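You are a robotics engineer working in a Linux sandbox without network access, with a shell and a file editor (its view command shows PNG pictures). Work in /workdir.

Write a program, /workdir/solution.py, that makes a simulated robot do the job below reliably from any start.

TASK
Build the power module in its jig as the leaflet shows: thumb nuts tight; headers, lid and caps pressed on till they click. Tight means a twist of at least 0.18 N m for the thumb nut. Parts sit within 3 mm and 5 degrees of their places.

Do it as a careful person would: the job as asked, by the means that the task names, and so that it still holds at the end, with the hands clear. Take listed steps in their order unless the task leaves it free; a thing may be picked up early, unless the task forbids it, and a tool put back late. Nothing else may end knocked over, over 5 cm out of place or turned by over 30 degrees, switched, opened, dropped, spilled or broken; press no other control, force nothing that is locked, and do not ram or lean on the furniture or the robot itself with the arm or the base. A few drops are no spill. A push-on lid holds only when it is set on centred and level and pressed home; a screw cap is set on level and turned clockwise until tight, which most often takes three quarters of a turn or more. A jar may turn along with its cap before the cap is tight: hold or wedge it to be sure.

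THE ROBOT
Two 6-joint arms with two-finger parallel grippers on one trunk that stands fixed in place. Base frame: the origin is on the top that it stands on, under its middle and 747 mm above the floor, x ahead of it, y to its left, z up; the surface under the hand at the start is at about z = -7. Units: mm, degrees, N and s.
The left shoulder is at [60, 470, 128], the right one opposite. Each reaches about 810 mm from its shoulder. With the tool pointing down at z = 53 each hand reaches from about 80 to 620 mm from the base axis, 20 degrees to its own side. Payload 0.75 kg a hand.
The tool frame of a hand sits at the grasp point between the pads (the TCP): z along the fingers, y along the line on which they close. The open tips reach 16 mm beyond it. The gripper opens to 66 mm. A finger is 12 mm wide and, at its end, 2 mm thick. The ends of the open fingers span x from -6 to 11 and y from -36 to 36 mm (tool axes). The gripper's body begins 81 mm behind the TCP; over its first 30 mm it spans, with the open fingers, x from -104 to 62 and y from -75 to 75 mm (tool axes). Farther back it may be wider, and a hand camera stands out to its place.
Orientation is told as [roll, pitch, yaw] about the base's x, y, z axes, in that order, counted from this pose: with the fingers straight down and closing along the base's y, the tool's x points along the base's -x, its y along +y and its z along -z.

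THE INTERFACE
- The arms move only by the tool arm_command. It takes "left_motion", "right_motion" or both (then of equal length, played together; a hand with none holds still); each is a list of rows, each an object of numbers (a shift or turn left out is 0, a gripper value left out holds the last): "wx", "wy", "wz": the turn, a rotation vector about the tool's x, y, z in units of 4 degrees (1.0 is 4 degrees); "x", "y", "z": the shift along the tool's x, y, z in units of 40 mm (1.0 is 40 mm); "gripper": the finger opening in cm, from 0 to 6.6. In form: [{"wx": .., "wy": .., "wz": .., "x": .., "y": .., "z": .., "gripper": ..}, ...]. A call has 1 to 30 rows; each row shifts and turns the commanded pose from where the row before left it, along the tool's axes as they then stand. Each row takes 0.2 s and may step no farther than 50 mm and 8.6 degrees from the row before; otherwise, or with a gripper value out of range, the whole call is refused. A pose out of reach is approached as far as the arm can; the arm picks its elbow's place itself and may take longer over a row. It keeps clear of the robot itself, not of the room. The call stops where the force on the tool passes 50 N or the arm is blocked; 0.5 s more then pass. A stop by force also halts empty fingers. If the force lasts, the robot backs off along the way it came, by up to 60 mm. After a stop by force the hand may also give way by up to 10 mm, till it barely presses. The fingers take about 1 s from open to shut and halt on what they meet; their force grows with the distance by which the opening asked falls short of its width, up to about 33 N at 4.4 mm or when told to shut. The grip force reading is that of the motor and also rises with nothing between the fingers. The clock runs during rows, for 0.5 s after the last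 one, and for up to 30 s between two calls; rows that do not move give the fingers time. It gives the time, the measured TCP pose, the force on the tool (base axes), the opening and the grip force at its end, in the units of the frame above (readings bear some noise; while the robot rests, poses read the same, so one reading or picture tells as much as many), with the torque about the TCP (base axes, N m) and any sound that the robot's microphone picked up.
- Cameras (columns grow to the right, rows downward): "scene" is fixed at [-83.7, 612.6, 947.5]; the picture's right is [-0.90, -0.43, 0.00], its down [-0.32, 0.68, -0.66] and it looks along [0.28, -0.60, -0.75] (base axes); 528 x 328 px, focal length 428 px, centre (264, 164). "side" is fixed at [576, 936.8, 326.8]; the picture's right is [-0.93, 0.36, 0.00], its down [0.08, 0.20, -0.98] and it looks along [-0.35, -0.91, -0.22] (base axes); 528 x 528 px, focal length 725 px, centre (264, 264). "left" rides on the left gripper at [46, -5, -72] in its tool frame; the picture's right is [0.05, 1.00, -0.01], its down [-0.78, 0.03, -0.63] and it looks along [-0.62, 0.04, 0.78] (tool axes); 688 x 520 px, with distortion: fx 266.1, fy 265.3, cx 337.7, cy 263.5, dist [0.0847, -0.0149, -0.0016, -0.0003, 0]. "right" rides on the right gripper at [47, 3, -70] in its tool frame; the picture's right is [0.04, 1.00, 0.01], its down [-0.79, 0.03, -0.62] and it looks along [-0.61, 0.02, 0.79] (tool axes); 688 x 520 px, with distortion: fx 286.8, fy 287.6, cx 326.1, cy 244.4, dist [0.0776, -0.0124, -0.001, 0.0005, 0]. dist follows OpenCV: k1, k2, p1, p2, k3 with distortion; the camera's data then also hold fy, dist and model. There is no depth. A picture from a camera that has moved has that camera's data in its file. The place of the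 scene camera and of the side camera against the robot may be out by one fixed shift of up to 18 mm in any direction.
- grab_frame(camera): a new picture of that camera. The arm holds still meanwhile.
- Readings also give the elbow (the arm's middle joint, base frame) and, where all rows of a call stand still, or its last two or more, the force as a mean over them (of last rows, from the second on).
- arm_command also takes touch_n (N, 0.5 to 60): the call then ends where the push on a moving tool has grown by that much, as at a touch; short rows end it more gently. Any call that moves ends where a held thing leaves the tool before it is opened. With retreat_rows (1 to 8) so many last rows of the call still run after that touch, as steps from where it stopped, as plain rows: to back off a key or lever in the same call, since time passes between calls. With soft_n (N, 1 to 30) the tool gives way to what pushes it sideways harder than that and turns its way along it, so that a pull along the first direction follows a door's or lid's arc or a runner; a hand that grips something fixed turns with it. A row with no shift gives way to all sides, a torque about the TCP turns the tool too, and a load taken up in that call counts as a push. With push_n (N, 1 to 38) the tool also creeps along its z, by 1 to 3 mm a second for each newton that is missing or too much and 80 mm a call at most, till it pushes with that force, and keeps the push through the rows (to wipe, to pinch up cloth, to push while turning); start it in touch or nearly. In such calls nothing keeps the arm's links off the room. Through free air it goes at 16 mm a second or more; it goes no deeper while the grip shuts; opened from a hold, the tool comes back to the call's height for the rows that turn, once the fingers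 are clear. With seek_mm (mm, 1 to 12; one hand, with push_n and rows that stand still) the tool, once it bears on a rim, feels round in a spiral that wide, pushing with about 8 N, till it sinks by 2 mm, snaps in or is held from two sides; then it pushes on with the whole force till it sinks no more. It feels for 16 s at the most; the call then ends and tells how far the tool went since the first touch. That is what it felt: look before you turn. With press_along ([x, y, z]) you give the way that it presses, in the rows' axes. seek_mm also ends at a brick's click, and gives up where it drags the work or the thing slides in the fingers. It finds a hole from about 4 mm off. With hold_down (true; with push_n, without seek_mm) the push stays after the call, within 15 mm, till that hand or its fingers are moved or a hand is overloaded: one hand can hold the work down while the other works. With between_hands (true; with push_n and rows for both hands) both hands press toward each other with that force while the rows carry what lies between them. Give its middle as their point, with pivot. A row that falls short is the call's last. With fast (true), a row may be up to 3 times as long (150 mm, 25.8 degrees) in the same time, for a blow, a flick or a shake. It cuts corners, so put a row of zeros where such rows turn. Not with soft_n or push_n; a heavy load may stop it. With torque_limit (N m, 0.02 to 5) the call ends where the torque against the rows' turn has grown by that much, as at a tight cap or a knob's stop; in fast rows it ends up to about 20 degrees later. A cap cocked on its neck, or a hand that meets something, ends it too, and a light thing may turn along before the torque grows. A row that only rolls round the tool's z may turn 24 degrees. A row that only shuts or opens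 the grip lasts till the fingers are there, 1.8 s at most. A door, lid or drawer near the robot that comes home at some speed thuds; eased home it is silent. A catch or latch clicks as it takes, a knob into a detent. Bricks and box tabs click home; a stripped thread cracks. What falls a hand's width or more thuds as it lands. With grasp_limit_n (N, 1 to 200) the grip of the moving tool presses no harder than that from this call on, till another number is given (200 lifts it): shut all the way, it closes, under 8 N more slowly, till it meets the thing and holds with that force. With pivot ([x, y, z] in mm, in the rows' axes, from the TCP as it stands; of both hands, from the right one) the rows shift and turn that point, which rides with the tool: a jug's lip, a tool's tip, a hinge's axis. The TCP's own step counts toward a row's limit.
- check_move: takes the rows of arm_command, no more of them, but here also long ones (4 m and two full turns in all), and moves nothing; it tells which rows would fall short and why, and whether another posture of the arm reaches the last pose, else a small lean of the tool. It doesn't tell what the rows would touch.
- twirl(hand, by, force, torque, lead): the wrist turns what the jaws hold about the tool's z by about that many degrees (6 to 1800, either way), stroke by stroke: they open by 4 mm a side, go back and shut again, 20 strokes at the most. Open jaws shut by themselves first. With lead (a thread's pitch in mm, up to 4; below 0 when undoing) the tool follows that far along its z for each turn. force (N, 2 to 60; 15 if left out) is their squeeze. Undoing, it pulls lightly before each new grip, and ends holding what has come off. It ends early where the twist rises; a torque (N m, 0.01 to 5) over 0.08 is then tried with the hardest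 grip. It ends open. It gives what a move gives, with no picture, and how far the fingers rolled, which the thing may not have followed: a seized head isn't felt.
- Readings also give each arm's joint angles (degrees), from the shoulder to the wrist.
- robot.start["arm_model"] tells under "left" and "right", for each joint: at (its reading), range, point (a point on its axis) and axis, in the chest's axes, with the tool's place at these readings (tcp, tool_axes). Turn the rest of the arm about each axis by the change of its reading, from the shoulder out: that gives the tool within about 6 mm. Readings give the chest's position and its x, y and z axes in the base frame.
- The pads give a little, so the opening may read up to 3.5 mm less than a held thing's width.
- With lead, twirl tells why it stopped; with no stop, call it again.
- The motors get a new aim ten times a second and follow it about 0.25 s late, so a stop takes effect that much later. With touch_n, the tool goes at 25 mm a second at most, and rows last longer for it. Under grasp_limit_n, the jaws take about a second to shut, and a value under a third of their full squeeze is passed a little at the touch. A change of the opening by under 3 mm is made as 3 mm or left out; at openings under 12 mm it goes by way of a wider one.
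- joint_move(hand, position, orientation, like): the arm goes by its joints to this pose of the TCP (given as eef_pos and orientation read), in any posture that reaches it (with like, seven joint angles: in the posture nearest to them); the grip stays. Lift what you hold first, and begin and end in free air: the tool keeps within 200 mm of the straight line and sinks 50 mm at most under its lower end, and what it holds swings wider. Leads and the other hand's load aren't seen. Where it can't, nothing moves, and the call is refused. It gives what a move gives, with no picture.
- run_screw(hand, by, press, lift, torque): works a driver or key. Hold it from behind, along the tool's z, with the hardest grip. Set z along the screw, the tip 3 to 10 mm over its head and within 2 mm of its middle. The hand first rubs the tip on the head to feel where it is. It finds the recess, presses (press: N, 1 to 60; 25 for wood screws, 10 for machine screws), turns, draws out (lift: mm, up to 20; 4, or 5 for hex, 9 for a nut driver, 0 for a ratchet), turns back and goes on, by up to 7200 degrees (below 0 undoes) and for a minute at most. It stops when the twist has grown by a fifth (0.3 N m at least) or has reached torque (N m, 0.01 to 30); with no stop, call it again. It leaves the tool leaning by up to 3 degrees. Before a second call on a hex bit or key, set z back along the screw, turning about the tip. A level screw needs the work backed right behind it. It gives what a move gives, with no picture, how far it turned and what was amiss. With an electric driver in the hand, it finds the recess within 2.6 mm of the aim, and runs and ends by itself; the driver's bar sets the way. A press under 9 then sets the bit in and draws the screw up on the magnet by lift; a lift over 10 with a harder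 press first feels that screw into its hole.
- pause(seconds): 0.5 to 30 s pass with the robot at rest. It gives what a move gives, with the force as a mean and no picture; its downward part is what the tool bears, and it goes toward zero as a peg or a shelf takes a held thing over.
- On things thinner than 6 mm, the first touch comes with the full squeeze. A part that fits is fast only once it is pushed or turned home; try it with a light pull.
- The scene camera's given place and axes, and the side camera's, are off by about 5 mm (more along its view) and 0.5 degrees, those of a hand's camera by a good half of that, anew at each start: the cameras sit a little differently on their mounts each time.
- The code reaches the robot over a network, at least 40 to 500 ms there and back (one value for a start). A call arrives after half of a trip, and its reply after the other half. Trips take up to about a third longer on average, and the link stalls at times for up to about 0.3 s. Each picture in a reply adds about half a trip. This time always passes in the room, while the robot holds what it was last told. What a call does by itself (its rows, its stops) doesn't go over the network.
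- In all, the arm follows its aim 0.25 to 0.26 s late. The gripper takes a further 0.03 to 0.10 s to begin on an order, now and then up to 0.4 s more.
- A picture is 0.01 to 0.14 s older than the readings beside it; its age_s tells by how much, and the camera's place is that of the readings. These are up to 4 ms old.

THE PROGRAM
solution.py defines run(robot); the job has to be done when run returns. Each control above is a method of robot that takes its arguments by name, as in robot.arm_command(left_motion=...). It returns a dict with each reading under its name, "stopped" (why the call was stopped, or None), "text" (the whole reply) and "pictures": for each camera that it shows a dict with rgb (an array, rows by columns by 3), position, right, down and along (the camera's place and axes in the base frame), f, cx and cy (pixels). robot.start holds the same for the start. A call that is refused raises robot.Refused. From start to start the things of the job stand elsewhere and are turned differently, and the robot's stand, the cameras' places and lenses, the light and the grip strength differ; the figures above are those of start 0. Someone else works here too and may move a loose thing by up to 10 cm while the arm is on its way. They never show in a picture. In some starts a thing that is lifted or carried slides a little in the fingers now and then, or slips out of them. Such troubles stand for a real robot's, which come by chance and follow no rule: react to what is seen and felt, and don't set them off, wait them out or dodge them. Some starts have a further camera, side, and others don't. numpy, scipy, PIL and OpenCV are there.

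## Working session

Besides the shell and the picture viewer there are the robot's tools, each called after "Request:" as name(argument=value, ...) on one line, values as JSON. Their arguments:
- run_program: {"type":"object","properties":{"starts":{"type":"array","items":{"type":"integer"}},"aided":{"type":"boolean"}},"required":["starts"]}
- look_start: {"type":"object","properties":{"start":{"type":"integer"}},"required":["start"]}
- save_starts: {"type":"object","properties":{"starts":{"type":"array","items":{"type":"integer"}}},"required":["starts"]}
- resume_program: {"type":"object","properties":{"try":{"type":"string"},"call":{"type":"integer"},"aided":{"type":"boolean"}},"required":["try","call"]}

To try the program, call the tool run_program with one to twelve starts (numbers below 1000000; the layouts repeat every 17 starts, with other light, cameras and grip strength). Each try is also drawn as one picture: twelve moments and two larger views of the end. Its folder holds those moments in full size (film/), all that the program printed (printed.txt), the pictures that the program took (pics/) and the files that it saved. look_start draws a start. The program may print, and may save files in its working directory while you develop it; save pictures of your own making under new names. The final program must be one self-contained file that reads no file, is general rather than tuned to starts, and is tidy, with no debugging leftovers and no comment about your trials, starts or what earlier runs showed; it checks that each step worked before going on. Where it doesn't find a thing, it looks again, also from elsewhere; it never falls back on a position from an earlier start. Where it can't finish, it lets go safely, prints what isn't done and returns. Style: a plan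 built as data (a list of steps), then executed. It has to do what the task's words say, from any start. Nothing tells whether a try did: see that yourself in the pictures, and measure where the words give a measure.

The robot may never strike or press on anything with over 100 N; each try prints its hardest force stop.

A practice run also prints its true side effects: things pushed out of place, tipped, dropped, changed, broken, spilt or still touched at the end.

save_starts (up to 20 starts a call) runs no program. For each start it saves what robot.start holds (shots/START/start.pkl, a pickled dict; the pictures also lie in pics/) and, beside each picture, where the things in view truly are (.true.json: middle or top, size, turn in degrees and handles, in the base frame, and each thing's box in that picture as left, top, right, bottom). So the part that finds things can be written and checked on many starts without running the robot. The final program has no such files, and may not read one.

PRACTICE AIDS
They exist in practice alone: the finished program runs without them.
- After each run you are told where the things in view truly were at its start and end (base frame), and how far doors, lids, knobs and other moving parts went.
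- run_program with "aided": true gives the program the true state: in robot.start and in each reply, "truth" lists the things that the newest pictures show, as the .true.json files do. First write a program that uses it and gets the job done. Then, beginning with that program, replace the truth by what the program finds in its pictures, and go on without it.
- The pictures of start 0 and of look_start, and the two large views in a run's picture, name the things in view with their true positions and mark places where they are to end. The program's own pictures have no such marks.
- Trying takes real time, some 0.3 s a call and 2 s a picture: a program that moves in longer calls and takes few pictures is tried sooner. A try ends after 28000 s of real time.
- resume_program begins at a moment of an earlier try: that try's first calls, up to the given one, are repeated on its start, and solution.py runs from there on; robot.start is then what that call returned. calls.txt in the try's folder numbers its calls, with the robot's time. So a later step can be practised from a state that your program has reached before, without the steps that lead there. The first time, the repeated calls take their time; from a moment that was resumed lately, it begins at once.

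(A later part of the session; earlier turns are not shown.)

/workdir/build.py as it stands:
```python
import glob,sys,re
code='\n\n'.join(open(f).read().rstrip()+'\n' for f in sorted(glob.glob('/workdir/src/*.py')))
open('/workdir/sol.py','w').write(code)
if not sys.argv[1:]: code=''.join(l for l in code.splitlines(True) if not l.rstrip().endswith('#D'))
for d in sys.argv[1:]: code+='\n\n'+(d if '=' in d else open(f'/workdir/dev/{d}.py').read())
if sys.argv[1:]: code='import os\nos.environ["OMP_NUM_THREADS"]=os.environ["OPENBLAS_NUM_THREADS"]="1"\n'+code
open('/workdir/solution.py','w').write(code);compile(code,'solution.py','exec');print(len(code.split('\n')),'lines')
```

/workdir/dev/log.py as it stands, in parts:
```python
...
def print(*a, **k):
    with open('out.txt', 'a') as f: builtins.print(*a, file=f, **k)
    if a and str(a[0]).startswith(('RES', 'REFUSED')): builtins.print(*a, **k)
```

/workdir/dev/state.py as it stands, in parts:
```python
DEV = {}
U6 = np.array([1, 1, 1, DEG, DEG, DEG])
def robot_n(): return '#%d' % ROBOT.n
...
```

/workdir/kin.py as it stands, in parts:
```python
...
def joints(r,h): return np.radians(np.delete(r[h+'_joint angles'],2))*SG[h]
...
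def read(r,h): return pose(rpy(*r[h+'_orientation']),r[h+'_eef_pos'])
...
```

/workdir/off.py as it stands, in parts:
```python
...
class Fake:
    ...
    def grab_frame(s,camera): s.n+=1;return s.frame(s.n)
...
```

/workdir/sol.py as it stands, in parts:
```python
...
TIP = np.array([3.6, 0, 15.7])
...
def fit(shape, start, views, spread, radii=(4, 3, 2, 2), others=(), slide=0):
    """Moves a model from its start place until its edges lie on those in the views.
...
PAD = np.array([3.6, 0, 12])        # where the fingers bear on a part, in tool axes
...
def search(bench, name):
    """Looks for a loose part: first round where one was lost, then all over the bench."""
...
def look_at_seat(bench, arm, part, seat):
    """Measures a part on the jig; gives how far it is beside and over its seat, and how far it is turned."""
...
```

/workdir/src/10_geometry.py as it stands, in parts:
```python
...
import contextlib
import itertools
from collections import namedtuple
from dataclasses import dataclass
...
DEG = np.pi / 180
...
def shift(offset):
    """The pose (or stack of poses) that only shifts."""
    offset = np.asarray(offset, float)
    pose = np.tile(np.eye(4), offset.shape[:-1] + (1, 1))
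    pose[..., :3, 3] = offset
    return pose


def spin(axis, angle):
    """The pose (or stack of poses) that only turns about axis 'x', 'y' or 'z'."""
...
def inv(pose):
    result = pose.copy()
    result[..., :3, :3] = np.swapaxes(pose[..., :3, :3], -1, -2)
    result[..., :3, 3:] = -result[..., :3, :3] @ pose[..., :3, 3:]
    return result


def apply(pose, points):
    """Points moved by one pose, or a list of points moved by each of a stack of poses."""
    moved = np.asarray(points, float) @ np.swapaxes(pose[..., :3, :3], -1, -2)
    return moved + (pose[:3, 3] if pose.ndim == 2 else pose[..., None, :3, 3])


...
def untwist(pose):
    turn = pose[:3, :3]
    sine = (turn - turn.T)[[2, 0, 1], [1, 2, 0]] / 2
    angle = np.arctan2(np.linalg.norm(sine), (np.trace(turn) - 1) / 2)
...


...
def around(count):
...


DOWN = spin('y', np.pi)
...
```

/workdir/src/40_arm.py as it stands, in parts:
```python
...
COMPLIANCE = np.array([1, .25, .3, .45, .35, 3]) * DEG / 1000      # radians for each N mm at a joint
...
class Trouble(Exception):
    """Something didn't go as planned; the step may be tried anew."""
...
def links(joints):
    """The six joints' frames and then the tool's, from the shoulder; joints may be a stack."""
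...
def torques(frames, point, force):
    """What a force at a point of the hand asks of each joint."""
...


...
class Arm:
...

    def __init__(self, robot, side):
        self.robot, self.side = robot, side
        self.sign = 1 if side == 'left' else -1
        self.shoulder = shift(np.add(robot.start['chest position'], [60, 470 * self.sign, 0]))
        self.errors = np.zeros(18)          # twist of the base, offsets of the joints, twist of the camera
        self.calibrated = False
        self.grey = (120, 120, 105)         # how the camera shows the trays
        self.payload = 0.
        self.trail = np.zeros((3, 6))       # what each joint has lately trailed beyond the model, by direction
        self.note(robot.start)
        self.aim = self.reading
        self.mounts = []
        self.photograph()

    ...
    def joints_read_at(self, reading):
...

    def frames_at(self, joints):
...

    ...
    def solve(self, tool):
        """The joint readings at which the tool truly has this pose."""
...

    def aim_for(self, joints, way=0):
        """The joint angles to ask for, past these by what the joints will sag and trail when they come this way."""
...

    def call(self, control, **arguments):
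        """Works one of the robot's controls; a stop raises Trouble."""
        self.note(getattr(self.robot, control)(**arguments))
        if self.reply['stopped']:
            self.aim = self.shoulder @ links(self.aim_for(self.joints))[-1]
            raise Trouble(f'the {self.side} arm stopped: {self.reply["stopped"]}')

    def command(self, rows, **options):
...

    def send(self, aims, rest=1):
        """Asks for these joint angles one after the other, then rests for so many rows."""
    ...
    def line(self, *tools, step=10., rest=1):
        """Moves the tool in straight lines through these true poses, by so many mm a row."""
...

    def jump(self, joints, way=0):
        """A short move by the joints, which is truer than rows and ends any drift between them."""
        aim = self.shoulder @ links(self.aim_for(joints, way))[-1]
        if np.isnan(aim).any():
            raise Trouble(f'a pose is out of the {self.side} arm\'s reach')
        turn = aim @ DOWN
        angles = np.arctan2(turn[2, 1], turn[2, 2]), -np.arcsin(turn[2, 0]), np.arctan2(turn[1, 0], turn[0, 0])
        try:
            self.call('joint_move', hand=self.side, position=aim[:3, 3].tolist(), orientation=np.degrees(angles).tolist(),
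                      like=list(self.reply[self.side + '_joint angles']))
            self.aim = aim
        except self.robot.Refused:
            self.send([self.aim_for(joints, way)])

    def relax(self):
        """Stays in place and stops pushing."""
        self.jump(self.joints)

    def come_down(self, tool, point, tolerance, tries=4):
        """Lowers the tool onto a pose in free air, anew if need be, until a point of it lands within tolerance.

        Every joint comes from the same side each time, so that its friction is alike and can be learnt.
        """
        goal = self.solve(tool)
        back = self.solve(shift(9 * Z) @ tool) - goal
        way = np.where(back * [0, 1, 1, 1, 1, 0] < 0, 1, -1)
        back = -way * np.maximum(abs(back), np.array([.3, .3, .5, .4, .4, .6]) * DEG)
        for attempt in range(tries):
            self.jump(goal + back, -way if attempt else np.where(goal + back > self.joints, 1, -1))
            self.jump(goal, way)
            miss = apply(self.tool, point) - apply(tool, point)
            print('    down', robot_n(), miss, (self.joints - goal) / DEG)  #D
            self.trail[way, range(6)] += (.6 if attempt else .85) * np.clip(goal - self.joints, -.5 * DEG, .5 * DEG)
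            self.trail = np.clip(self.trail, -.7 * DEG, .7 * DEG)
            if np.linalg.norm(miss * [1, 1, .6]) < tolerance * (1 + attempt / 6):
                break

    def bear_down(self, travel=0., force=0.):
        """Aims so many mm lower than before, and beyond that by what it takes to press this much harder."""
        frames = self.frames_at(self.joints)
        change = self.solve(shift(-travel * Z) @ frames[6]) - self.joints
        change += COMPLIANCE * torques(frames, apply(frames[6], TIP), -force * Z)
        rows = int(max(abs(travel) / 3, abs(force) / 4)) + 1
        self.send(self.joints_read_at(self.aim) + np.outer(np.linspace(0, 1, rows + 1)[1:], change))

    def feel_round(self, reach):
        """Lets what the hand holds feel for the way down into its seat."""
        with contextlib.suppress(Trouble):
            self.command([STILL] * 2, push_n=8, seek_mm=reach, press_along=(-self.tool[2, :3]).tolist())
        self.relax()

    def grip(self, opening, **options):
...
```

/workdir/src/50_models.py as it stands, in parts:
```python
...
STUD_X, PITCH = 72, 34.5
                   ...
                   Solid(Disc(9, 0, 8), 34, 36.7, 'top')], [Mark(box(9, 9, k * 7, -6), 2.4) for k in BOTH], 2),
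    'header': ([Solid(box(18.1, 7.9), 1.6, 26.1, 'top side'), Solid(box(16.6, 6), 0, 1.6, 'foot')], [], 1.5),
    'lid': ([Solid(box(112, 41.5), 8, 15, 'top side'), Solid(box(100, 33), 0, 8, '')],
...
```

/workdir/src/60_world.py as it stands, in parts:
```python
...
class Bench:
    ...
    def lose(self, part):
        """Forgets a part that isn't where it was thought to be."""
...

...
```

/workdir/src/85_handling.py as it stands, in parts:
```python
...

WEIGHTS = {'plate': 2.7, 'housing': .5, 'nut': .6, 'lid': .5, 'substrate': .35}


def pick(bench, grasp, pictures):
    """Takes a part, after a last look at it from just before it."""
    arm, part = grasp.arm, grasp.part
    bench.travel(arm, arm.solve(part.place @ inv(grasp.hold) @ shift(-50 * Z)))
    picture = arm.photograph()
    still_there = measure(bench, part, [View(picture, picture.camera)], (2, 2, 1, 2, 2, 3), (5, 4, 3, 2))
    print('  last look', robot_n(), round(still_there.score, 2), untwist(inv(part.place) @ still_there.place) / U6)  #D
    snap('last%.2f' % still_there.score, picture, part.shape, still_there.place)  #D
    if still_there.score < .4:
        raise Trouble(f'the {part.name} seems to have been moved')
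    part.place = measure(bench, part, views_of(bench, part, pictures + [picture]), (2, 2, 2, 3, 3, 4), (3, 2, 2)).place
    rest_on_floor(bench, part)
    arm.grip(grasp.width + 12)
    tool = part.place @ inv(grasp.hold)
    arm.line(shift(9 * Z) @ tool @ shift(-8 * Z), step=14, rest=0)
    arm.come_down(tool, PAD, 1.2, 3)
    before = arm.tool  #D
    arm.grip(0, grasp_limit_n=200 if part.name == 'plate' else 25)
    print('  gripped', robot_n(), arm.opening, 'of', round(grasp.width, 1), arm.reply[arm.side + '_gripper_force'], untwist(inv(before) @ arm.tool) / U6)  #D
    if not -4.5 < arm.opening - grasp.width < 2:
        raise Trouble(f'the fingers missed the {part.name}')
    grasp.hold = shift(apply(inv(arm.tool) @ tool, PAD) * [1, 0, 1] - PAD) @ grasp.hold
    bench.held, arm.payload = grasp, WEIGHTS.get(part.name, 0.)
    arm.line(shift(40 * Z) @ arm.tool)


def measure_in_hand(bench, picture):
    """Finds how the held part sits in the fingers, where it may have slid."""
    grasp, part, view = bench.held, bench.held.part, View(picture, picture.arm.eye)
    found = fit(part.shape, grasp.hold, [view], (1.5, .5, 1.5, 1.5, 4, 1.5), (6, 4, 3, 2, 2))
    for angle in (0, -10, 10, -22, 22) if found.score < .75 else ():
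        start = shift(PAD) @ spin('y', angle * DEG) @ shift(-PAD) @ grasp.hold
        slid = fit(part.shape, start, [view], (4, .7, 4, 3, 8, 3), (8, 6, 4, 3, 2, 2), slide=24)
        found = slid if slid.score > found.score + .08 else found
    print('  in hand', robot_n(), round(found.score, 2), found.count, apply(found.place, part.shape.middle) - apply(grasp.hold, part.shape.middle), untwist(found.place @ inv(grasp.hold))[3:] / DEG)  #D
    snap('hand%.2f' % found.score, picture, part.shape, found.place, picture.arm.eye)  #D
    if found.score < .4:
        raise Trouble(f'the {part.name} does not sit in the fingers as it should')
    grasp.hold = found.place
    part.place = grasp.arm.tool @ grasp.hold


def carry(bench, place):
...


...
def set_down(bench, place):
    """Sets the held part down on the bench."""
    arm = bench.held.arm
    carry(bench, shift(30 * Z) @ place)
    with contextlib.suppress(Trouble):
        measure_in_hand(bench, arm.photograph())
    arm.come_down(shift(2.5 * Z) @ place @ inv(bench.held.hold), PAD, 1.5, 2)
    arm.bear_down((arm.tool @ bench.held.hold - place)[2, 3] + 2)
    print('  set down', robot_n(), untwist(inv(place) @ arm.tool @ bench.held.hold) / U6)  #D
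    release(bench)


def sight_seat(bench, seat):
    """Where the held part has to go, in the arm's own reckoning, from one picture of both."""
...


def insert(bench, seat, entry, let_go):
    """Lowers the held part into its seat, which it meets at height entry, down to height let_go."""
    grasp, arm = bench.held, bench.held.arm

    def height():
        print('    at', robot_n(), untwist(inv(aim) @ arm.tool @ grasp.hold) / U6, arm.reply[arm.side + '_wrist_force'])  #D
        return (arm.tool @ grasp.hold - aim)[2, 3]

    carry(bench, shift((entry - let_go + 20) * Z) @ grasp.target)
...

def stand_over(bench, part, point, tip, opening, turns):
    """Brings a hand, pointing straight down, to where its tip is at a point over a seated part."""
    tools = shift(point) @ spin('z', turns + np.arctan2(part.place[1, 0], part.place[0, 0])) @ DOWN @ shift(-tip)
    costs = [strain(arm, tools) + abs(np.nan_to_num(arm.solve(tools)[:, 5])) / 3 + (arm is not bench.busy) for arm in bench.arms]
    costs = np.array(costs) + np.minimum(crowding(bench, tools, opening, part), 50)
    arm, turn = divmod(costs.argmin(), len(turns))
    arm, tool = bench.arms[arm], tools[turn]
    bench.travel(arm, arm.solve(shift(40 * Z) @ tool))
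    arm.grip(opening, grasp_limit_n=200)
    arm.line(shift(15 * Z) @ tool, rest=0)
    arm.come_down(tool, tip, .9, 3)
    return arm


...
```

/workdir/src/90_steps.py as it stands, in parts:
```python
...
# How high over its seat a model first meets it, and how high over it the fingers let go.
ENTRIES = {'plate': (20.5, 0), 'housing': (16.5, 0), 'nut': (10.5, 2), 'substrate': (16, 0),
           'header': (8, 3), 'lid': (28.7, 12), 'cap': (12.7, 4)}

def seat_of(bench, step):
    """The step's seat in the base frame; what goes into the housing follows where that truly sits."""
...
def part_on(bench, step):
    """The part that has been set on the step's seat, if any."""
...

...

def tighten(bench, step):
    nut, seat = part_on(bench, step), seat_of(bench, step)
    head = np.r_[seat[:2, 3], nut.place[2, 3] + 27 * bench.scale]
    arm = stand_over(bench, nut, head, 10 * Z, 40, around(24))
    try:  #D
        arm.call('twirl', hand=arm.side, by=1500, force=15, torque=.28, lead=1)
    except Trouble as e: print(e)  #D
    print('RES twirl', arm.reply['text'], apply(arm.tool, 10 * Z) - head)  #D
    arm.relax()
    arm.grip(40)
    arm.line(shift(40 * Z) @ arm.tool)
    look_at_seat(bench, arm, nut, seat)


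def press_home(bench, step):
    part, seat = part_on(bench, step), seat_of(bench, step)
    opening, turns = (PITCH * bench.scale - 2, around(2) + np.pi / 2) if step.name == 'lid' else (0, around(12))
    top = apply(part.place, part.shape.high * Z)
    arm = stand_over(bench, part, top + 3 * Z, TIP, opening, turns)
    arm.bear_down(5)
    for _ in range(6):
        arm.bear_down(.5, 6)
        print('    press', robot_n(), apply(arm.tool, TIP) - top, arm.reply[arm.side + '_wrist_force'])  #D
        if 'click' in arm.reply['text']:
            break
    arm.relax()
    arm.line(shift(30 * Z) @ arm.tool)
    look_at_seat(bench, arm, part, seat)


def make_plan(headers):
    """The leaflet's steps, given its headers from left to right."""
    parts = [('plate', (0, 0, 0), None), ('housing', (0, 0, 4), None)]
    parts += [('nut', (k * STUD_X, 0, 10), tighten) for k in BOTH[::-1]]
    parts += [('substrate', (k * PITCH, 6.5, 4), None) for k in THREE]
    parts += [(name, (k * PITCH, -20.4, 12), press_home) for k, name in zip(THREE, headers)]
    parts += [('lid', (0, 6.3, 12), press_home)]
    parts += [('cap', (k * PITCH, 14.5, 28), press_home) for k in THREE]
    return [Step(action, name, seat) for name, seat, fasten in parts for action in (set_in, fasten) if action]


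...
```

View /workdir/v/m.png

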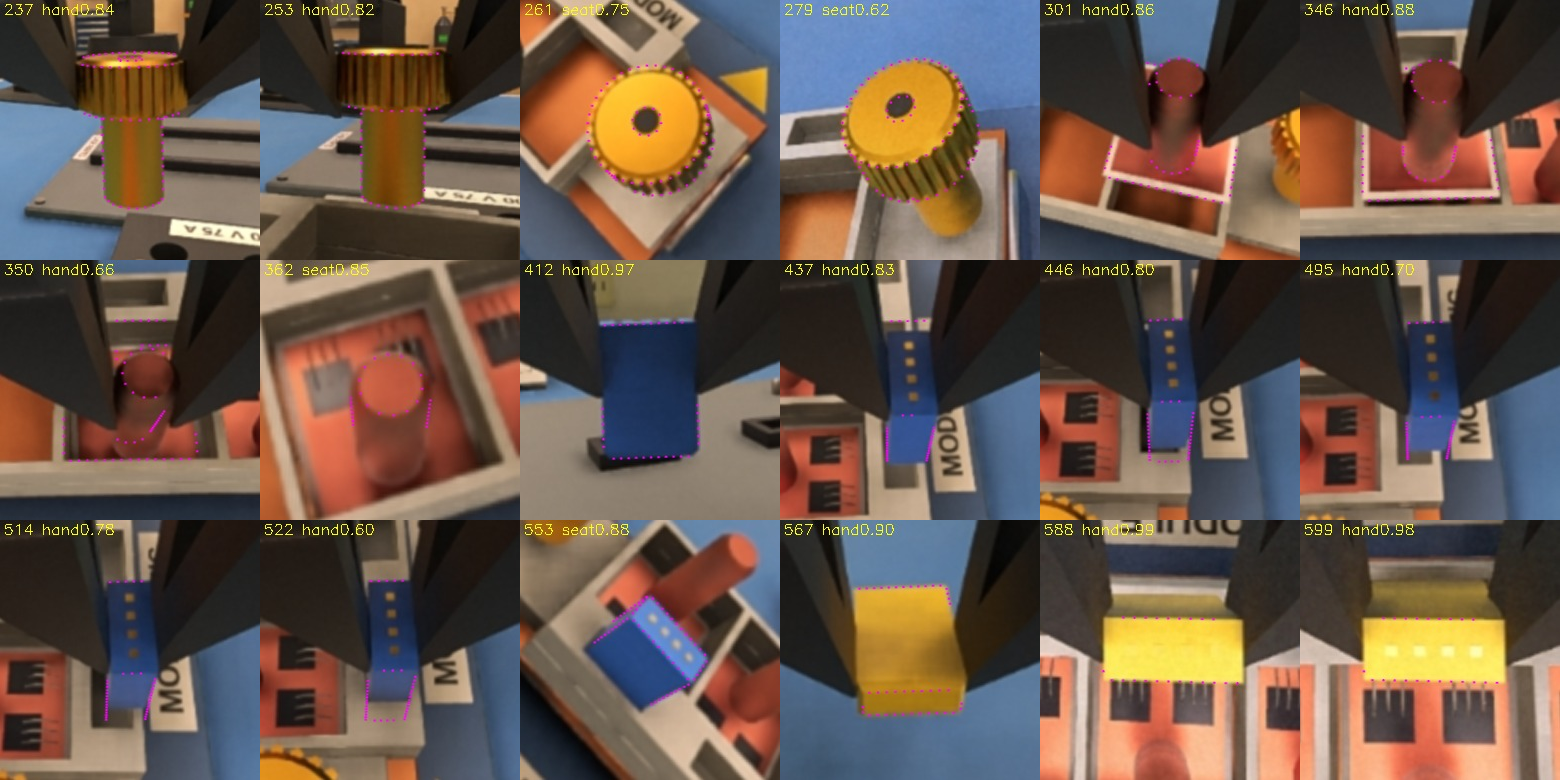

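```bash
cd /workdir; python3 - <<'E'
s=open('src/40_arm.py').read()
s=s.replace('''    def __init__(self, robot, side):''','''    clicks = 0      # how many it has heard

    def __init__(self, robot, side):''')
s=s.replace('''        if self.reply['stopped']:
            self.aim = self''','''        self.clicks += bool(re.search(r'heard:.*(snap|click)', self.reply['text']))
        if self.reply['stopped']:
            self.aim = self''')
i,j=s.index('    def jump('),s.index('    def relax')
s=s[:i]+'''    def jump(self, aim):
        """Asks for joint angles near by as one joint move, which is truer than rows and ends any drift between them."""
        if np.isnan(aim).any():
            raise Trouble(f'a pose is out of the {self.side} arm\\'s reach')
        pose = self.shoulder @ links(aim)[-1]
        turn = pose @ DOWN
        angles = np.arctan2(turn[2, 1], turn[2, 2]), -np.arcsin(turn[2, 0]), np.arctan2(turn[1, 0], turn[0, 0])
        as_read = np.insert(aim * np.where([1, 0, 0, 1, 0, 1], -self.sign, 1), 2, 0)
        try:
            self.call('joint_move', hand=self.side, position=pose[:3, 3].tolist(),
                      orientation=np.degrees(angles).tolist(), like=np.degrees(as_read).tolist())
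            self.aim = pose
        except self.robot.Refused:
            self.send([aim])

'''+s[j:]
s=s.replace("self.jump(self.joints)","self.jump(self.aim_for(self.joints))")
s=s.replace("self.jump(goal + back, -way if attempt else np.where(goal + back > self.joints, 1, -1))","self.jump(self.aim_for(goal + back, np.where(goal + back > self.joints, 1, -1)))").replace("self.jump(goal, way)","self.jump(self.aim_for(goal, way))")
s=s.replace('''            self.trail[way, range(6)] += (.6 if attempt else .85) * np.clip(goal - self.joints, -.5 * DEG, .5 * DEG)
''','''            if attempt and miss[2] > 2:
                break
            self.trail[way, range(6)] += (.5 if attempt else .7) * np.clip(goal - self.joints, -.4 * DEG, .4 * DEG)
''').replace("-.7 * DEG, .7 * DEG","-.6 * DEG, .6 * DEG")
i,j=s.index('    def bear_down('),s.index('    def feel_round')
s=s[:i]+'''    def nudge(self, offset, force=0.):
        """Shifts the aim by an offset, and beyond that by what it takes to press down this much harder."""
        frames = self.frames_at(self.joints)
        change = self.solve(shift(offset) @ frames[6]) - self.joints
        self.jump(self.joints_read_at(self.aim) + change + COMPLIANCE * torques(frames, apply(frames[6], TIP), -force * Z))

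    def roll(self, angle, step, **options):
        """Turns the hand clockwise about its own axis, by so many degrees a row."""
        count = int(np.ceil(abs(angle) / step))
        self.aim = self.aim @ spin('z', angle * DEG)
        self.command([{'wz': angle / count / 4}] * count, **options)

    @property
    def twist_felt(self):
        """The torque against a clockwise turn of the hand, in N m."""
        return -self.reading[:3, 2] @ self.reply[self.side + '_moment']

    @property
    def force_felt(self):
        return np.linalg.norm(self.reply[self.side + '_wrist_force'])

'''+s[j:]
s=s.replace("push_n=8, seek_mm","push_n=5, seek_mm")
open('src/40_arm.py','w').write(s)
s=open('src/10_geometry.py').read().replace('import itertools','import itertools\nimport re');open('src/10_geometry.py','w').write(s)
s=open('src/50_models.py').read().replace("1.6, 26.1, 'top side')","1.6, 26.1)");open('src/50_models.py','w').write(s)

s=open('src/85_handling.py').read()
s=s.replace("200 if part.name == 'plate' else 25","200 if part.name in METAL else 25").replace("'substrate': .35}\n","'substrate': .35}\nMETAL = ('plate', 'nut', 'substrate')\n")
i,j=s.index("    found = fit(part.shape, grasp.hold, [view], (1.5"),s.index("    print('  in hand'")
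s=s[:i]+'''    found = fit(part.shape, grasp.hold, [view], [.01] * 6, [2])
    settled = fit(part.shape, grasp.hold, [view], (.3, .3, .3, .5, 1, .5), (6, 4, 3, 2, 2))
    found = settled if settled.score > found.score + .03 else found
    for angle in (0, -10, 10, -22, 22) if found.score < .72 else ():
        start = shift(PAD) @ spin('y', angle * DEG) @ shift(-PAD) @ grasp.hold
        slid = fit(part.shape, start, [view], (1, .4, 1, 1, 3, 1), (8, 6, 4, 3, 2, 2), slide=24)
        found = slid if slid.score > found.score + .08 else found
'''+s[j:]
s=s.replace("arm.bear_down((arm.tool @ bench.held.hold - place)[2, 3] + 2)","arm.nudge(((place - arm.tool @ bench.held.hold)[2, 3] - 2) * Z)")
i,j=s.index("def insert("),s.index("def stand_over")
s=s[:i]+'''def lower(grasp, seat, goal):
    """Lowers the held part bit by bit to a height over its seat, or until it stalls; gives the height reached."""
    height = (grasp.arm.tool @ grasp.hold - seat)[2, 3]
    while height > goal + 1:
        travel = min(height - goal + 1.5, 5)
        grasp.arm.nudge(-travel * Z)
        before, height = height, (grasp.arm.tool @ grasp.hold - seat)[2, 3]
        print('    at', robot_n(), untwist(inv(seat) @ grasp.arm.tool @ grasp.hold) / U6, grasp.arm.reply[grasp.arm.side + '_wrist_force'])  #D
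        if before - height < .45 * travel:
            break
    return height


def insert(bench, seat, entry, let_go):
    """Lowers the held part into its seat, which it meets at height entry, down to height let_go."""
    grasp, arm = bench.held, bench.held.arm
    carry(bench, shift((entry - let_go + 20) * Z) @ grasp.target)
    for attempt, beside in enumerate(.8 * np.array([0 * X, 0 * X, X, -X, Y, -Y, 0 * X])):
        aim = sight_seat(bench, seat)
        arm.come_down(shift(beside + (entry + 3) * Z) @ aim @ inv(grasp.hold), grasp.hold[:3, 3], .45, 5)
        height = lower(grasp, aim, let_go)
        if height > let_go + 1.5 and (height < entry - 3.5 or attempt == 6):
            arm.feel_round(3)
            height = lower(grasp, sight_seat(bench, seat), let_go)
        if height <= let_go + 1.5 or DEV.get('lax') and height < entry - 3.5:
            sight_seat(bench, seat)  #D
            return
        arm.nudge(10 * Z)
        arm.line(shift((entry + 9 - height) * Z) @ arm.tool, step=5)
    raise Trouble(f'the {grasp.part.name} does not go into its seat')


'''+s[j:]
open('src/85_handling.py','w').write(s)

s=open('src/90_steps.py').read()
s=s.replace("'nut': (10.5, 2)","'nut': (10.5, 5.3)").replace("'header': (8, 3)","'header': (8, 2)")
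i,j=s.index("def tighten("),s.index("def make_plan")
s=s[:i]+'''def tighten(bench, step):
    nut, seat = part_on(bench, step), seat_of(bench, step)
    head = apply(seat, 27.5 * bench.scale * Z)
    arm = stand_over(bench, nut, head, TIP * Z, 36, around(24))
    aim = arm.joints_read_at(arm.aim)
    def show(t): print('   ', t, robot_n(), 'j5 %.1f' % (arm.joints[5] / DEG), 'twist %.2f' % arm.twist_felt, arm.opening, apply(arm.tool, TIP * Z) - head, arm.reply[arm.side + '_wrist_force'])
    for stroke in range(12):
        arm.jump(np.r_[aim[:5], -135 * DEG]); show('back')
        arm.grip(0, grasp_limit_n=12); show('grip')
        try:
            for k in range(3):
                arm.roll(90, 20, torque_limit=.15); show('roll')
        except Trouble:
            show('stop'); break
        arm.grip(36)
    arm.grip(36)
    arm.jump(np.r_[aim[:5], -90 * DEG])
    arm.grip(0, grasp_limit_n=200); show('grip')
    for k in range(25):
        arm.roll(2, 2); show('slow')
        if arm.twist_felt > .45: break
    arm.relax()
    arm.grip(40)
    arm.line(shift(40 * Z) @ arm.tool)
    look_at_seat(bench, arm, nut, seat)


def press_home(bench, step):
    part, seat = part_on(bench, step), seat_of(bench, step)
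    opening = PITCH * bench.scale - 2 if step.name == 'lid' else 0
    top = apply(part.place, part.shape.high * Z)
    arm = stand_over(bench, part, top + 3 * Z, TIP, opening, around(12) if step.name == 'cap' else np.radians([75, 90, 105, 255, 270, 285]))
    clicks = arm.clicks
    arm.nudge(-4 * Z)
    for _ in range(10):
        arm.nudge((top - apply(arm.tool, TIP)) * [1, 1, 0] - .4 * Z, 4)
        print('    press', robot_n(), apply(arm.tool, TIP) - top, arm.reply[arm.side + '_wrist_force'])  #D
        if arm.clicks > clicks or arm.force_felt > 40:
            break
    arm.relax()
    arm.line(shift(30 * Z) @ arm.tool)
    look_at_seat(bench, arm, part, seat)


'''+s[j:]
open('src/90_steps.py','w').write(s)
E
grep -A1 STATE runs/014_start5/out.txt | grep -v '^--' | paste - - ; sed -n '205,209p' runs/014_start5/calls.txt | cut -c1-100;  python3 build.py log state main "FROM={5:('014',261)};DEV.update(lax=1,tries=1,until=6)"
cat > lg.sh <<'E'
#!/bin/bash
# lg.sh RUN [pattern to drop]
grep -v -E "^    down|align|STATE|stops so far: [0-9]+, the hardest at [0-9]+ N$|${2:-zzzz}" /workdir/runs/$1/out.txt | sed -E 's/ +/ /g; s/\[ /[/g; s/; the commanded pose is now the measured one//; s/arm_command: //' | cut -c1-170
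E
chmod +x lg.sh
```

```text
STATE 206 clock 0 cpu 0	== 3 tighten nut (72, 0, 10)
STATE 222 clock 419.8 cpu 0	== 4 set_in nut (-72, 0, 10)
STATE 261 clock 504.2 cpu 2	== 5 tighten nut (-72, 0, 10)
STATE 279 clock 570.3 cpu 2	== 6 set_in substrate (-34.5, 6.5, 4)
STATE 321 clock 627.7 cpu 3	== 7 set_in substrate (0.0, 6.5, 4)
STATE 362 clock 692.4 cpu 3	== 8 set_in substrate (34.5, 6.5, 4)
STATE 396 clock 738.0 cpu 4	== 9 set_in blue header (-34.5, -20.4, 12)
STATE 530 clock 908.9 cpu 6	== 10 press_home blue header (-34.5, -20.4, 12)
STATE 553 clock 939.9 cpu 6	== 11 set_in yellow header (0.0, -20.4, 12)
STATE 607 clock 1030.4 cpu 11	== 12 press_home yellow header (0.0, -20.4, 12)
STATE 626 clock 1058.9 cpu 11	== 13 set_in green header (34.5, -20.4, 12)
STATE 681 clock 1137.6 cpu 16	== 14 press_home green header (34.5, -20.4, 12)
205 345.3 s arm_command
206 345.4 s grab_frame
207 348.8 s arm_command
208 350.1 s arm_command
209 351.2 s arm_command
1916 lines
```

Request:
resume_program(try="014_start5", call=261)

```text
start 5: the program ran to its end; ended at 675 s after 93 calls; force stops 1, the hardest at 65 N; side effects: none; picture: runs/015_start5/film.png
truly, at the start (base frame, mm): copper base plate middle [153.0, 259.0, 14.0], turned -79.0 degrees; module housing middle [266.0, 357.0, 12.0], turned 10.0 degrees; chip substrate middle [446.0, -242.0, 22.0], turned -97.0 degrees; chip substrate middle [213.0, -151.0, 16.0], turned -168.0 degrees; chip substrate middle [456.0, -385.0, 16.0], turned 132.0 degrees; thumb nut middle [311.0, -292.0, 17.0], turned 18.0 degrees; thumb nut middle [357.0, -449.0, 11.0], turned 97.0 degrees; blue signal header middle [182.0, -405.0, 2.0], turned 121.0 degrees; yellow signal header middle [500.0, -218.0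, 7.0], turned 67.0 degrees; green signal header middle [221.0, -90.0, 2.0], turned 21.0 degrees; module lid middle [269.0, 125.0, 5.0], turned -165.0 degrees; terminal cap middle [365.0, -8.0, 5.0], turned 79.0 degrees; terminal cap middle [433.0, 38.0, 5.0], turned 34.0 degrees; terminal cap middle [426.0, -11.0, 5.0], turned 50.0 degrees; leaflet middle [588.0, 68.0, 131.0], turned -79.0 degrees
truly, at the end (base frame, mm): copper base plate middle [269.0, -14.0, 25.0], turned -75.0 degrees; module housing middle [269.0, -14.0, 34.0], turned -75.0 degrees; chip substrate middle [446.0, -242.0, 22.0], turned -97.0 degrees; chip substrate middle [213.0, -151.0, 16.0], turned -168.0 degrees; chip substrate middle [456.0, -385.0, 16.0], turned 132.0 degrees; thumb nut middle [251.0, 55.0, 50.0], turned -65.0 degrees; thumb nut middle [287.0, -82.0, 54.0], turned 126.0 degrees; blue signal header middle [182.0, -405.0, 2.0], turned 121.0 degrees; yellow signal header middle [500.0, -218.0, 7.0], turned 67.0 degrees; green signal header middle [221.0, -90.0, 2.0], turned 21.0 degrees; module lid middle [269.0, 125.0, 5.0], turned -165.0 degrees; terminal cap middle [365.0, -8.0, 5.0], turned 79.0 degrees; terminal cap middle [433.0, 38.0, 5.0], turned 34.0 degrees; terminal cap middle [426.0, -11.0, 5.0], turned 50.0 degrees
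RES #325 tighten nut the left arm stopped: stopped (left hand): the force on the tool passed its limit at 65 N (the readings are fr
RES done #354 674.8 cpu 1
```

```bash
cd /workdir; ./lg.sh $(ls runs | tail -1)
```

```text
== 5 tighten nut (-72, 0, 10)
 back #271 j5 -134.7 twist -0.10 35.9 [-0.99 0.59 -2.43] [-0.7, 2.3, 0.9]
 grip #272 j5 -135.0 twist -0.01 25.2 [-0.78 -0.32 -2.87] [0.7, 1.1, 1.1]
 roll #273 j5 -45.9 twist 0.10 25.2 [-0.41 0.09 -3.25] [1.0, -1.2, 1.8]
 roll #274 j5 44.4 twist 0.12 25.2 [0.09 0.42 -3.36] [0.3, 0.5, 0.0]
 roll #275 j5 134.2 twist 0.10 25.2 [0.73 -0.4 -3.67] [1.3, -0.5, -0.4]
 back #277 j5 -134.5 twist -0.13 36.3 [-1.6 0.43 -3.53] [0.5, 1.8, 1.1]
 grip #278 j5 -134.8 twist -0.06 25.2 [0.1 -0.16 -3.54] [1.3, -0.4, 0.0]
 roll #279 j5 -45.6 twist 0.13 25.2 [-0. 0.15 -3.74] [1.2, -0.7, -0.1]
 roll #280 j5 44.2 twist 0.14 25.2 [0.3 0.29 -3.95] [2.5, -3.0, -1.0]
 roll #281 j5 134.0 twist 0.12 25.2 [0.31 0. -4.35] [3.1, -3.4, -0.4]
 back #283 j5 -134.4 twist -0.09 36.3 [-1.38 0.11 -4.52] [3.1, -4.2, 1.2]
 grip #284 j5 -134.8 twist -0.07 25.2 [-0.08 -0.21 -4.35] [0.8, 1.4, 0.4]
 roll #285 j5 -45.5 twist 0.11 25.2 [-0.19 0.2 -4.65] [0.1, 1.7, 0.4]
 roll #286 j5 44.3 twist 0.12 25.2 [0.12 0.34 -5.16] [0.4, 2.2, -0.2]
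 roll #287 j5 134.5 twist 0.07 25.2 [0.36 -0.09 -5.37] [2.8, -1.9, 0.2]
 back #289 j5 -134.9 twist -0.08 36.3 [-1.6 1.18 -5.42] [1.0, -1.2, 1.4]
 grip #290 j5 -134.9 twist -0.04 25.2 [0.49 0.85 -5.25] [2.9, -2.6, -0.2]
 roll #291 j5 -45.9 twist 0.09 25.2 [0.7 -0.51 -5.58] [0.7, 0.8, -0.2]
 roll #292 j5 44.0 twist 0.14 25.2 [-0.13 -0.71 -5.66] [0.7, -0.2, -0.1]
 roll #293 j5 134.1 twist 0.15 25.2 [-0.6 0.05 -5.95] [1.3, -2.1, 0.0]
 back #295 j5 -134.6 twist -0.10 36.3 [-1.49 0.89 -6.12] [1.8, -2.9, 0.7]
 grip #296 j5 -134.8 twist -0.03 25.2 [0.24 0.27 -5.77] [3.0, -4.0, 0.1]
 roll #297 j5 -45.5 twist 0.10 25.2 [0.37 -0.08 -5.97] [1.6, -2.9, -1.1]
 roll #298 j5 44.2 twist 0.10 25.2 [0.04 -0.18 -6.16] [-0.8, 3.9, 0.8]
 roll #299 j5 134.5 twist 0.12 25.2 [-0.08 0.22 -6.64] [2.2, -2.9, 0.1]
 back #301 j5 -134.9 twist -0.04 36.3 [-1.82 1.62 -6.52] [0.2, 0.7, -0.1]
 grip #302 j5 -134.9 twist -0.05 25.2 [0.22 0.51 -6.57] [3.3, -1.9, -0.1]
 roll #303 j5 -45.7 twist 0.10 25.2 [0.68 -0.17 -6.57] [1.2, -1.8, -0.2]
 roll #304 j5 44.6 twist 0.14 25.2 [-0.18 -0.22 -6.63] [1.3, -0.1, 0.2]
 roll #305 j5 134.4 twist 0.11 25.2 [-0.38 0.36 -6.95] [2.7, -3.3, -0.5]
 back #307 j5 -134.7 twist -0.08 36.3 [-1.64 1.95 -7.21] [0.5, 1.2, -0.1]
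 grip #308 j5 -134.6 twist -0.04 25.2 [0.43 0.77 -7.05] [3.2, -1.9, -0.8]
 roll #309 j5 -45.6 twist 0.06 25.2 [0.7 -0.26 -7.27] [2.8, -3.8, -0.1]
 roll #310 j5 44.0 twist 0.18 25.5 [0.74 2.17 -7.05] [1.3, 0.7, 0.1]
 roll #311 j5 134.2 twist 0.41 19.6 [18.06 -1.85 -6.15] [10.2, -9.0, -11.5]
 back #313 j5 -134.6 twist -0.11 36.3 [-2.93 0.88 -8.61] [1.5, -2.4, -1.4]
 grip #314 j5 -134.9 twist -0.08 25.2 [0.33 0.36 -8.77] [1.9, -0.4, 0.1]
 roll #315 j5 -45.8 twist 0.19 25.5 [-0.72 0.47 -8.25] [1.7, -3.4, 0.5]
 roll #316 j5 44.2 twist 0.21 25.5 [1. 1.87 -8.11] [3.0, -4.7, 1.7]
 roll #317 j5 134.5 twist 0.27 24.8 [4.51 -1.72 -7.08] [4.8, -5.0, 0.1]
 back #319 j5 -134.6 twist -0.09 35.5 [-1.74 1. -8.11] [2.3, -4.4, -1.0]
 grip #320 j5 -134.7 twist -0.09 25.5 [0.19 0.78 -8.46] [1.5, -0.7, 0.0]
 roll #321 j5 -45.7 twist 0.20 25.5 [-1.49 0.35 -8.02] [1.1, 0.1, -0.4]
 roll #322 j5 44.2 twist 0.20 25.5 [1.25 3.59 -8.23] [1.6, -1.1, 0.1]
 #323 stopped in row 5 (left hand): the torque grew by the amount asked
 stop #323 j5 134.0 twist 0.02 14.8 [18.01 -4.22 -7.66] [3.0, -7.8, -3.0]
 #325 joint_move: stops so far: 1, the hardest at 65 N | stopped (left hand): the force on the tool passed its limit at 65 N (the readings are from after the stop)
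nut: the left arm stopped: stopped (left hand): the force on the tool passed its limit at 65 N (the readings are from after the stop)
RES #325 tighten nut the left arm stopped: stopped (left hand): the force on the tool passed its limit at 65 N (the readings are fr
 back #334 j5 -134.9 twist -0.06 35.9 [-1.74 -0.46 -2.67] [1.4, -2.0, 1.6]
 grip #335 j5 -134.8 twist -0.05 25.5 [0.36 0.29 -3.52] [-0.2, 4.1, -0.3]
 #336 stops so far: 1, the hardest at 65 N | stopped in row 5 (left hand): the torque grew by the amount asked
 stop #336 j5 -73.2 twist -0.19 25.5 [3.73 0.5 -2.91] [0.5, 0.3, 0.0]
 grip #339 j5 -89.6 twist -0.05 24.8 [-0.43 -0.32 -3.44] [2.1, -1.5, 0.5]
 slow #340 j5 -88.9 twist 0.39 24.8 [-0.32 -0.23 -3.34] [1.5, -1.0, 0.0]
 slow #341 j5 -86.9 twist 0.39 24.8 [-0.01 -0.11 -3.35] [1.0, -1.7, -0.1]
 slow #342 j5 -85.1 twist 0.29 24.4 [0.31 0.01 -3.37] [1.9, -2.9, 0.7]
 slow #343 j5 -82.7 twist 0.28 24.8 [0.11 -0.1 -3.36] [1.7, -1.9, 1.1]
 slow #344 j5 -80.7 twist 0.39 24.8 [0.3 -0. -3.36] [1.9, -1.5, -0.9]
 slow #345 j5 -79.1 twist 0.48 24.8 [0.63 0.02 -3.38] [0.8, -0.9, 0.3]
 seat nut #353 0.66 152 [-0.04 0.46 0.39 0.74 0.25 -0. ]
RES done #354 674.8 cpu 1
```

```bash
cd /workdir
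cat > dev/t3.py <<'E'
def tighten(bench, step):
    nut, seat = part_on(bench, step), seat_of(bench, step)
    head = apply(seat, 23 * bench.scale * Z)
    arm = stand_over(bench, nut, head, TIP * Z, 36, around(24))
    aim = arm.joints_read_at(arm.aim)
    def show(t, pic=0):
        tr = ''
        if pic:
            T = [t for t in ROBOT.grab_frame(camera=arm.side)['truth'] if t['name'] == 'thumb nut'] if 1 else 0
            tr = [(t['yaw'], t['centre'][2]) for t in T if np.linalg.norm(np.array(t['centre']) - head) < 30]
        print('   ', t, 'j5 %.1f' % (arm.joints[5] / DEG), 'tw %.2f' % arm.twist_felt, arm.opening, (apply(arm.tool, TIP * Z) - head).round(1), tr)
    for stroke in range(12):
        arm.jump(np.r_[aim[:5], -135 * DEG])
        arm.grip(0, grasp_limit_n=18)
        try:
            for k in range(3):
                arm.roll(90, 18, torque_limit=.07)
                if arm.twist_felt > .2: raise Trouble
            show('roll', 1)
        except Trouble:
            show('stop', 1)
            if stroke > 3: break
        arm.grip(36)
    for depth in (18, 24):
        arm.grip(40); arm.relax(); arm.line(shift(20 * Z) @ arm.tool)
        tool = shift(apply(seat, depth * bench.scale * Z)) @ spin('z', np.arctan2(-arm.tool[1, 0], -arm.tool[0, 0])) @ DOWN @ shift(-TIP * Z)
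        arm.come_down(tool, TIP * Z, .9)
        arm.grip(0, grasp_limit_n=200); show('grip', 1)
        for k in range(12):
            arm.roll(1.5, 2); show('slow', 1)
            if arm.twist_felt > .6: break
    arm.relax(); show('relax', 1)
    arm.grip(40); show('open', 1)
    arm.line(shift(40 * Z) @ arm.tool)
    look_at_seat(bench, arm, nut, seat)
E
python3 build.py log state main t3 "FROM={5:('015',353,3)};DEV.update(lax=1,tries=0,until=4)"; ls runs/015_start5/*.pkl
```

```text
1953 lines
runs/015_start5/calls.pkl
runs/015_start5/fits.pkl
runs/015_start5/state_0261.pkl
runs/015_start5/state_0353.pkl
```

Request:
resume_program(try="015_start5", call=353, aided=true)

```text
start 5: the program ran to its end; ended at 811 s after 115 calls; force stops 1, the hardest at 65 N; side effects: none; picture: runs/016_start5/film.png
truly, at the start (base frame, mm): copper base plate middle [153.0, 259.0, 14.0], turned -79.0 degrees; module housing middle [266.0, 357.0, 12.0], turned 10.0 degrees; chip substrate middle [446.0, -242.0, 22.0], turned -97.0 degrees; chip substrate middle [213.0, -151.0, 16.0], turned -168.0 degrees; chip substrate middle [456.0, -385.0, 16.0], turned 132.0 degrees; thumb nut middle [311.0, -292.0, 17.0], turned 18.0 degrees; thumb nut middle [357.0, -449.0, 11.0], turned 97.0 degrees; blue signal header middle [182.0, -405.0, 2.0], turned 121.0 degrees; yellow signal header middle [500.0, -218.0, 7.0], turned 67.0 degrees; green signal header middle [221.0, -90.0, 2.0], turned 21.0 degrees; module lid middle [269.0, 125.0, 5.0], turned -165.0 degrees; terminal cap middle [365.0, -8.0, 5.0], turned 79.0 degrees; terminal cap middle [433.0, 38.0, 5.0], turned 34.0 degrees; terminal cap middle [426.0, -11.0, 5.0], turned 50.0 degrees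; leaflet middle [588.0, 68.0, 131.0], turned -79.0 degrees
truly, at the end (base frame, mm): copper base plate middle [269.0, -14.0, 25.0], turned -75.0 degrees; module housing middle [269.0, -14.0, 34.0], turned -75.0 degrees; chip substrate middle [446.0, -242.0, 22.0], turned -97.0 degrees; chip substrate middle [213.0, -151.0, 16.0], turned -168.0 degrees; chip substrate middle [456.0, -385.0, 16.0], turned 132.0 degrees; thumb nut middle [251.0, 55.0, 50.0], turned -65.0 degrees; thumb nut middle [287.0, -82.0, 50.0], turned -54.0 degrees; blue signal header middle [182.0, -405.0, 2.0], turned 121.0 degrees; yellow signal header middle [500.0, -218.0, 7.0], turned 67.0 degrees; green signal header middle [221.0, -90.0, 2.0], turned 21.0 degrees; module lid middle [269.0, 125.0, 5.0], turned -165.0 degrees; terminal cap middle [365.0, -8.0, 5.0], turned 79.0 degrees; terminal cap middle [433.0, 38.0, 5.0], turned 34.0 degrees; terminal cap middle [426.0, -11.0, 5.0], turned 50.0 degrees
RES done #468 811.2 cpu 1
```

```bash
cd /workdir; ./lg.sh $(ls runs | tail -1)
```

```text
== 3 tighten nut (72, 0, 10)
 roll j5 134.3 tw 0.15 25.2 [0.3 -0.8 -3.7] [(-142.0, 53.0)]
 roll j5 134.6 tw 0.10 25.2 [0.2 -0.1 -4.4] [(-51.0, 53.0)]
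 roll j5 134.6 tw 0.08 25.2 [0.3 -0.2 -5.1] [(40.0, 52.0)]
 roll j5 134.6 tw 0.10 25.2 [0.3 -0.1 -5.9] [(133.0, 51.0)]
 roll j5 134.7 tw 0.07 25.2 [0.6 -1.1 -6.5] [(-131.0, 50.0)]
 roll j5 134.4 tw 0.16 25.2 [0.4 -0.5 -6.9] [(-40.0, 50.0)]
 #406 stops so far: 1, the hardest at 65 N | stopped in row 3 (right hand): the torque grew by the amount asked
 stop j5 -126.3 tw -0.28 25.2 [-1.3 -0.1 -7.2] [(-47.0, 50.0)]
 grip j5 -126.7 tw -0.07 24.8 [0.7 0.5 -5.8] [(-47.0, 50.0)]
 slow j5 -126.3 tw 0.45 24.8 [0.7 0.5 -5.8] [(-47.0, 50.0)]
 slow j5 -124.8 tw 0.43 24.8 [0.7 0.5 -5.8] [(-49.0, 50.0)]
 slow j5 -123.3 tw 0.51 24.8 [0.7 0.5 -5.8] [(-50.0, 50.0)]
 slow j5 -121.9 tw 0.49 24.8 [0.7 0.5 -5.8] [(-51.0, 50.0)]
 slow j5 -120.8 tw 0.61 24.8 [0.7 0.5 -5.9] [(-52.0, 50.0)]
 grip j5 -120.1 tw -0.14 24.8 [-0.3 0.1 1. ] [(-52.0, 50.0)]
 slow j5 -119.7 tw 0.48 24.8 [-0.3 0.1 1. ] [(-53.0, 50.0)]
 slow j5 -118.3 tw 0.54 24.8 [-0.1 0.3 1.1] [(-53.0, 50.0)]
 slow j5 -116.4 tw 0.48 24.4 [0.3 0.3 1.1] [(-53.0, 50.0)]
 slow j5 -114.7 tw 0.46 24.8 [0.3 0.4 0.8] [(-53.0, 50.0)]
 slow j5 -113.5 tw 0.45 24.8 [0.4 0.4 0.7] [(-54.0, 50.0)]
 slow j5 -112.2 tw 0.45 24.8 [0.4 0.3 0.7] [(-54.0, 50.0)]
 slow j5 -110.8 tw 0.39 24.8 [0.4 0.3 0.6] [(-54.0, 50.0)]
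 slow j5 -109.0 tw 0.38 24.8 [0.4 0.3 0.6] [(-54.0, 50.0)]
 slow j5 -107.6 tw 0.41 24.8 [0.4 0.4 0.5] [(-54.0, 50.0)]
 slow j5 -106.0 tw 0.39 24.8 [0. 0.4 0.5] [(-54.0, 50.0)]
 slow j5 -104.0 tw 0.32 24.8 [-0.3 0.4 0.5] [(-54.0, 50.0)]
 slow j5 -102.9 tw 0.34 24.8 [-0.5 0.5 0.5] [(-54.0, 50.0)]
 relax j5 -102.8 tw -0.02 24.8 [-0.4 0.5 0.6] [(-54.0, 50.0)]
 open j5 -102.8 tw -0.01 40.0 [-0.1 0.2 0.6] [(-54.0, 50.0)]
 seat nut #467 0.72 156 [-0.16 -0.13 -0.12 -0.2 -0.15 0. ]
RES done #468 811.2 cpu 1
```

```bash
cd /workdir; python3 - <<'E'
s=open('src/90_steps.py').read()
i,j=s.index("def tighten("),s.index("def press_home")
s=s[:i]+'''def turns_freely(arm, friction):
    """One stroke on the nut in the fingers; false as soon as it resists."""
    try:
        for _ in range(3):
            arm.roll(90, 18, torque_limit=.07)
            if arm.twist_felt > friction + .09:
                return False
    except Trouble:
        return False
    return True


def firm_twist(arm, friction):
    """Turns the nut on in small steps with the hardest grip; gives the twist that it has borne three times."""
    arm.grip(0, grasp_limit_n=200)
    twists = [0., 0.]
    while len(twists) < 12 and (len(twists) < 5 or sorted(twists)[-3] < 1.5 * TIGHT):
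        arm.roll(1.3, 2)
        twists.append(arm.twist_felt - friction)
    print('    twists', robot_n(), np.array(twists[2:]), round(friction, 2))  #D
    arm.relax()
    return sorted(twists)[-3]


def tighten(bench, step):
    nut, seat = part_on(bench, step), seat_of(bench, step)
    under_head = apply(seat, 23 * bench.scale * Z)
    arm = stand_over(bench, nut, under_head, TIP * Z, 36, around(24))
    wound_back, readings = np.r_[arm.joints_read_at(arm.aim)[:5], -140 * DEG], []
    for _ in range(4):
        arm.roll(3, 4)
        readings.append(arm.twist_felt)
    friction, twist_borne, strokes = np.mean(readings), 0., 0
    while twist_borne < 1.15 * TIGHT:
        arm.grip(36)
        if strokes > 13 or np.linalg.norm((apply(arm.tool, TIP * Z) - under_head)[:2]) > 4:
            raise Trouble('the fingers slip on the nut')
        arm.jump(wound_back)
        arm.grip(0, grasp_limit_n=18)
        if arm.opening < 20:
            bench.lose(nut)
            raise Trouble('the nut is not on its stud')
        if not turns_freely(arm, friction):
            twist_borne = firm_twist(arm, friction)
        strokes += 1
    print('  tight after', strokes, round(twist_borne, 2))  #D
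    arm.grip(38)
    arm.line(shift(45 * Z) @ arm.tool)
    if look_at_seat(bench, arm, nut, seat)[1] > 1.8:
        raise Trouble('the nut is not down on the housing')


'''+s[j:]
open('src/90_steps.py','w').write(s)
E
python3 build.py log state main "FROM={5:('014',681)};DEV.update(lax=1,tries=1)"
```

```text
1941 lines
```

Request:
resume_program(try="014_start5", call=681)

```text
start 5: the program ran to its end; ended at 1493 s after 262 calls; force stops 0; side effects: wj jig nut0 was turned back after it was tightened; picture: runs/017_start5/film.png
truly, at the start (base frame, mm): copper base plate middle [153.0, 259.0, 14.0], turned -79.0 degrees; module housing middle [266.0, 357.0, 12.0], turned 10.0 degrees; chip substrate middle [446.0, -242.0, 22.0], turned -97.0 degrees; chip substrate middle [213.0, -151.0, 16.0], turned -168.0 degrees; chip substrate middle [456.0, -385.0, 16.0], turned 132.0 degrees; thumb nut middle [311.0, -292.0, 17.0], turned 18.0 degrees; thumb nut middle [357.0, -449.0, 11.0], turned 97.0 degrees; blue signal header middle [182.0, -405.0, 2.0], turned 121.0 degrees; yellow signal header middle [500.0, -218.0, 7.0], turned 67.0 degrees; green signal header middle [221.0, -90.0, 2.0], turned 21.0 degrees; module lid middle [269.0, 125.0, 5.0], turned -165.0 degrees; terminal cap middle [365.0, -8.0, 5.0], turned 79.0 degrees; terminal cap middle [433.0, 38.0, 5.0], turned 34.0 degrees; terminal cap middle [426.0, -11.0, 5.0], turned 50.0 degrees; leaflet middle [588.0, 68.0, 131.0], turned -79.0 degrees
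truly, at the end (base frame, mm): copper base plate middle [269.0, -14.0, 25.0], turned -75.0 degrees; module housing middle [269.0, -14.0, 34.0], turned -75.0 degrees; chip substrate middle [275.0, -13.0, 45.0], turned -76.0 degrees; chip substrate middle [267.0, 21.0, 45.0], turned -75.0 degrees; chip substrate middle [283.0, -46.0, 45.0], turned -75.0 degrees; thumb nut middle [251.0, 55.0, 54.0], turned 164.0 degrees; thumb nut middle [287.0, -82.0, 54.0], turned 126.0 degrees; blue signal header middle [241.0, 14.0, 47.0], turned 105.0 degrees; yellow signal header middle [250.0, -19.0, 47.0], turned 105.0 degrees; green signal header middle [258.0, -52.0, 47.0], turned 106.0 degrees; module lid middle [275.0, -13.0, 43.0], turned -75.0 degrees; terminal cap middle [274.0, 23.0, 59.0], turned -161.0 degrees; terminal cap middle [291.0, -44.0, 59.0], turned 12.0 degrees; terminal cap middle [282.0, -11.0, 59.0], turned 129.0 degrees
RES #714 set_in lid the left arm stopped: stopped in row 9 (left hand): the held thing left the tool; the commanded pose is now th
RES done #943 1492.9 cpu 7
```

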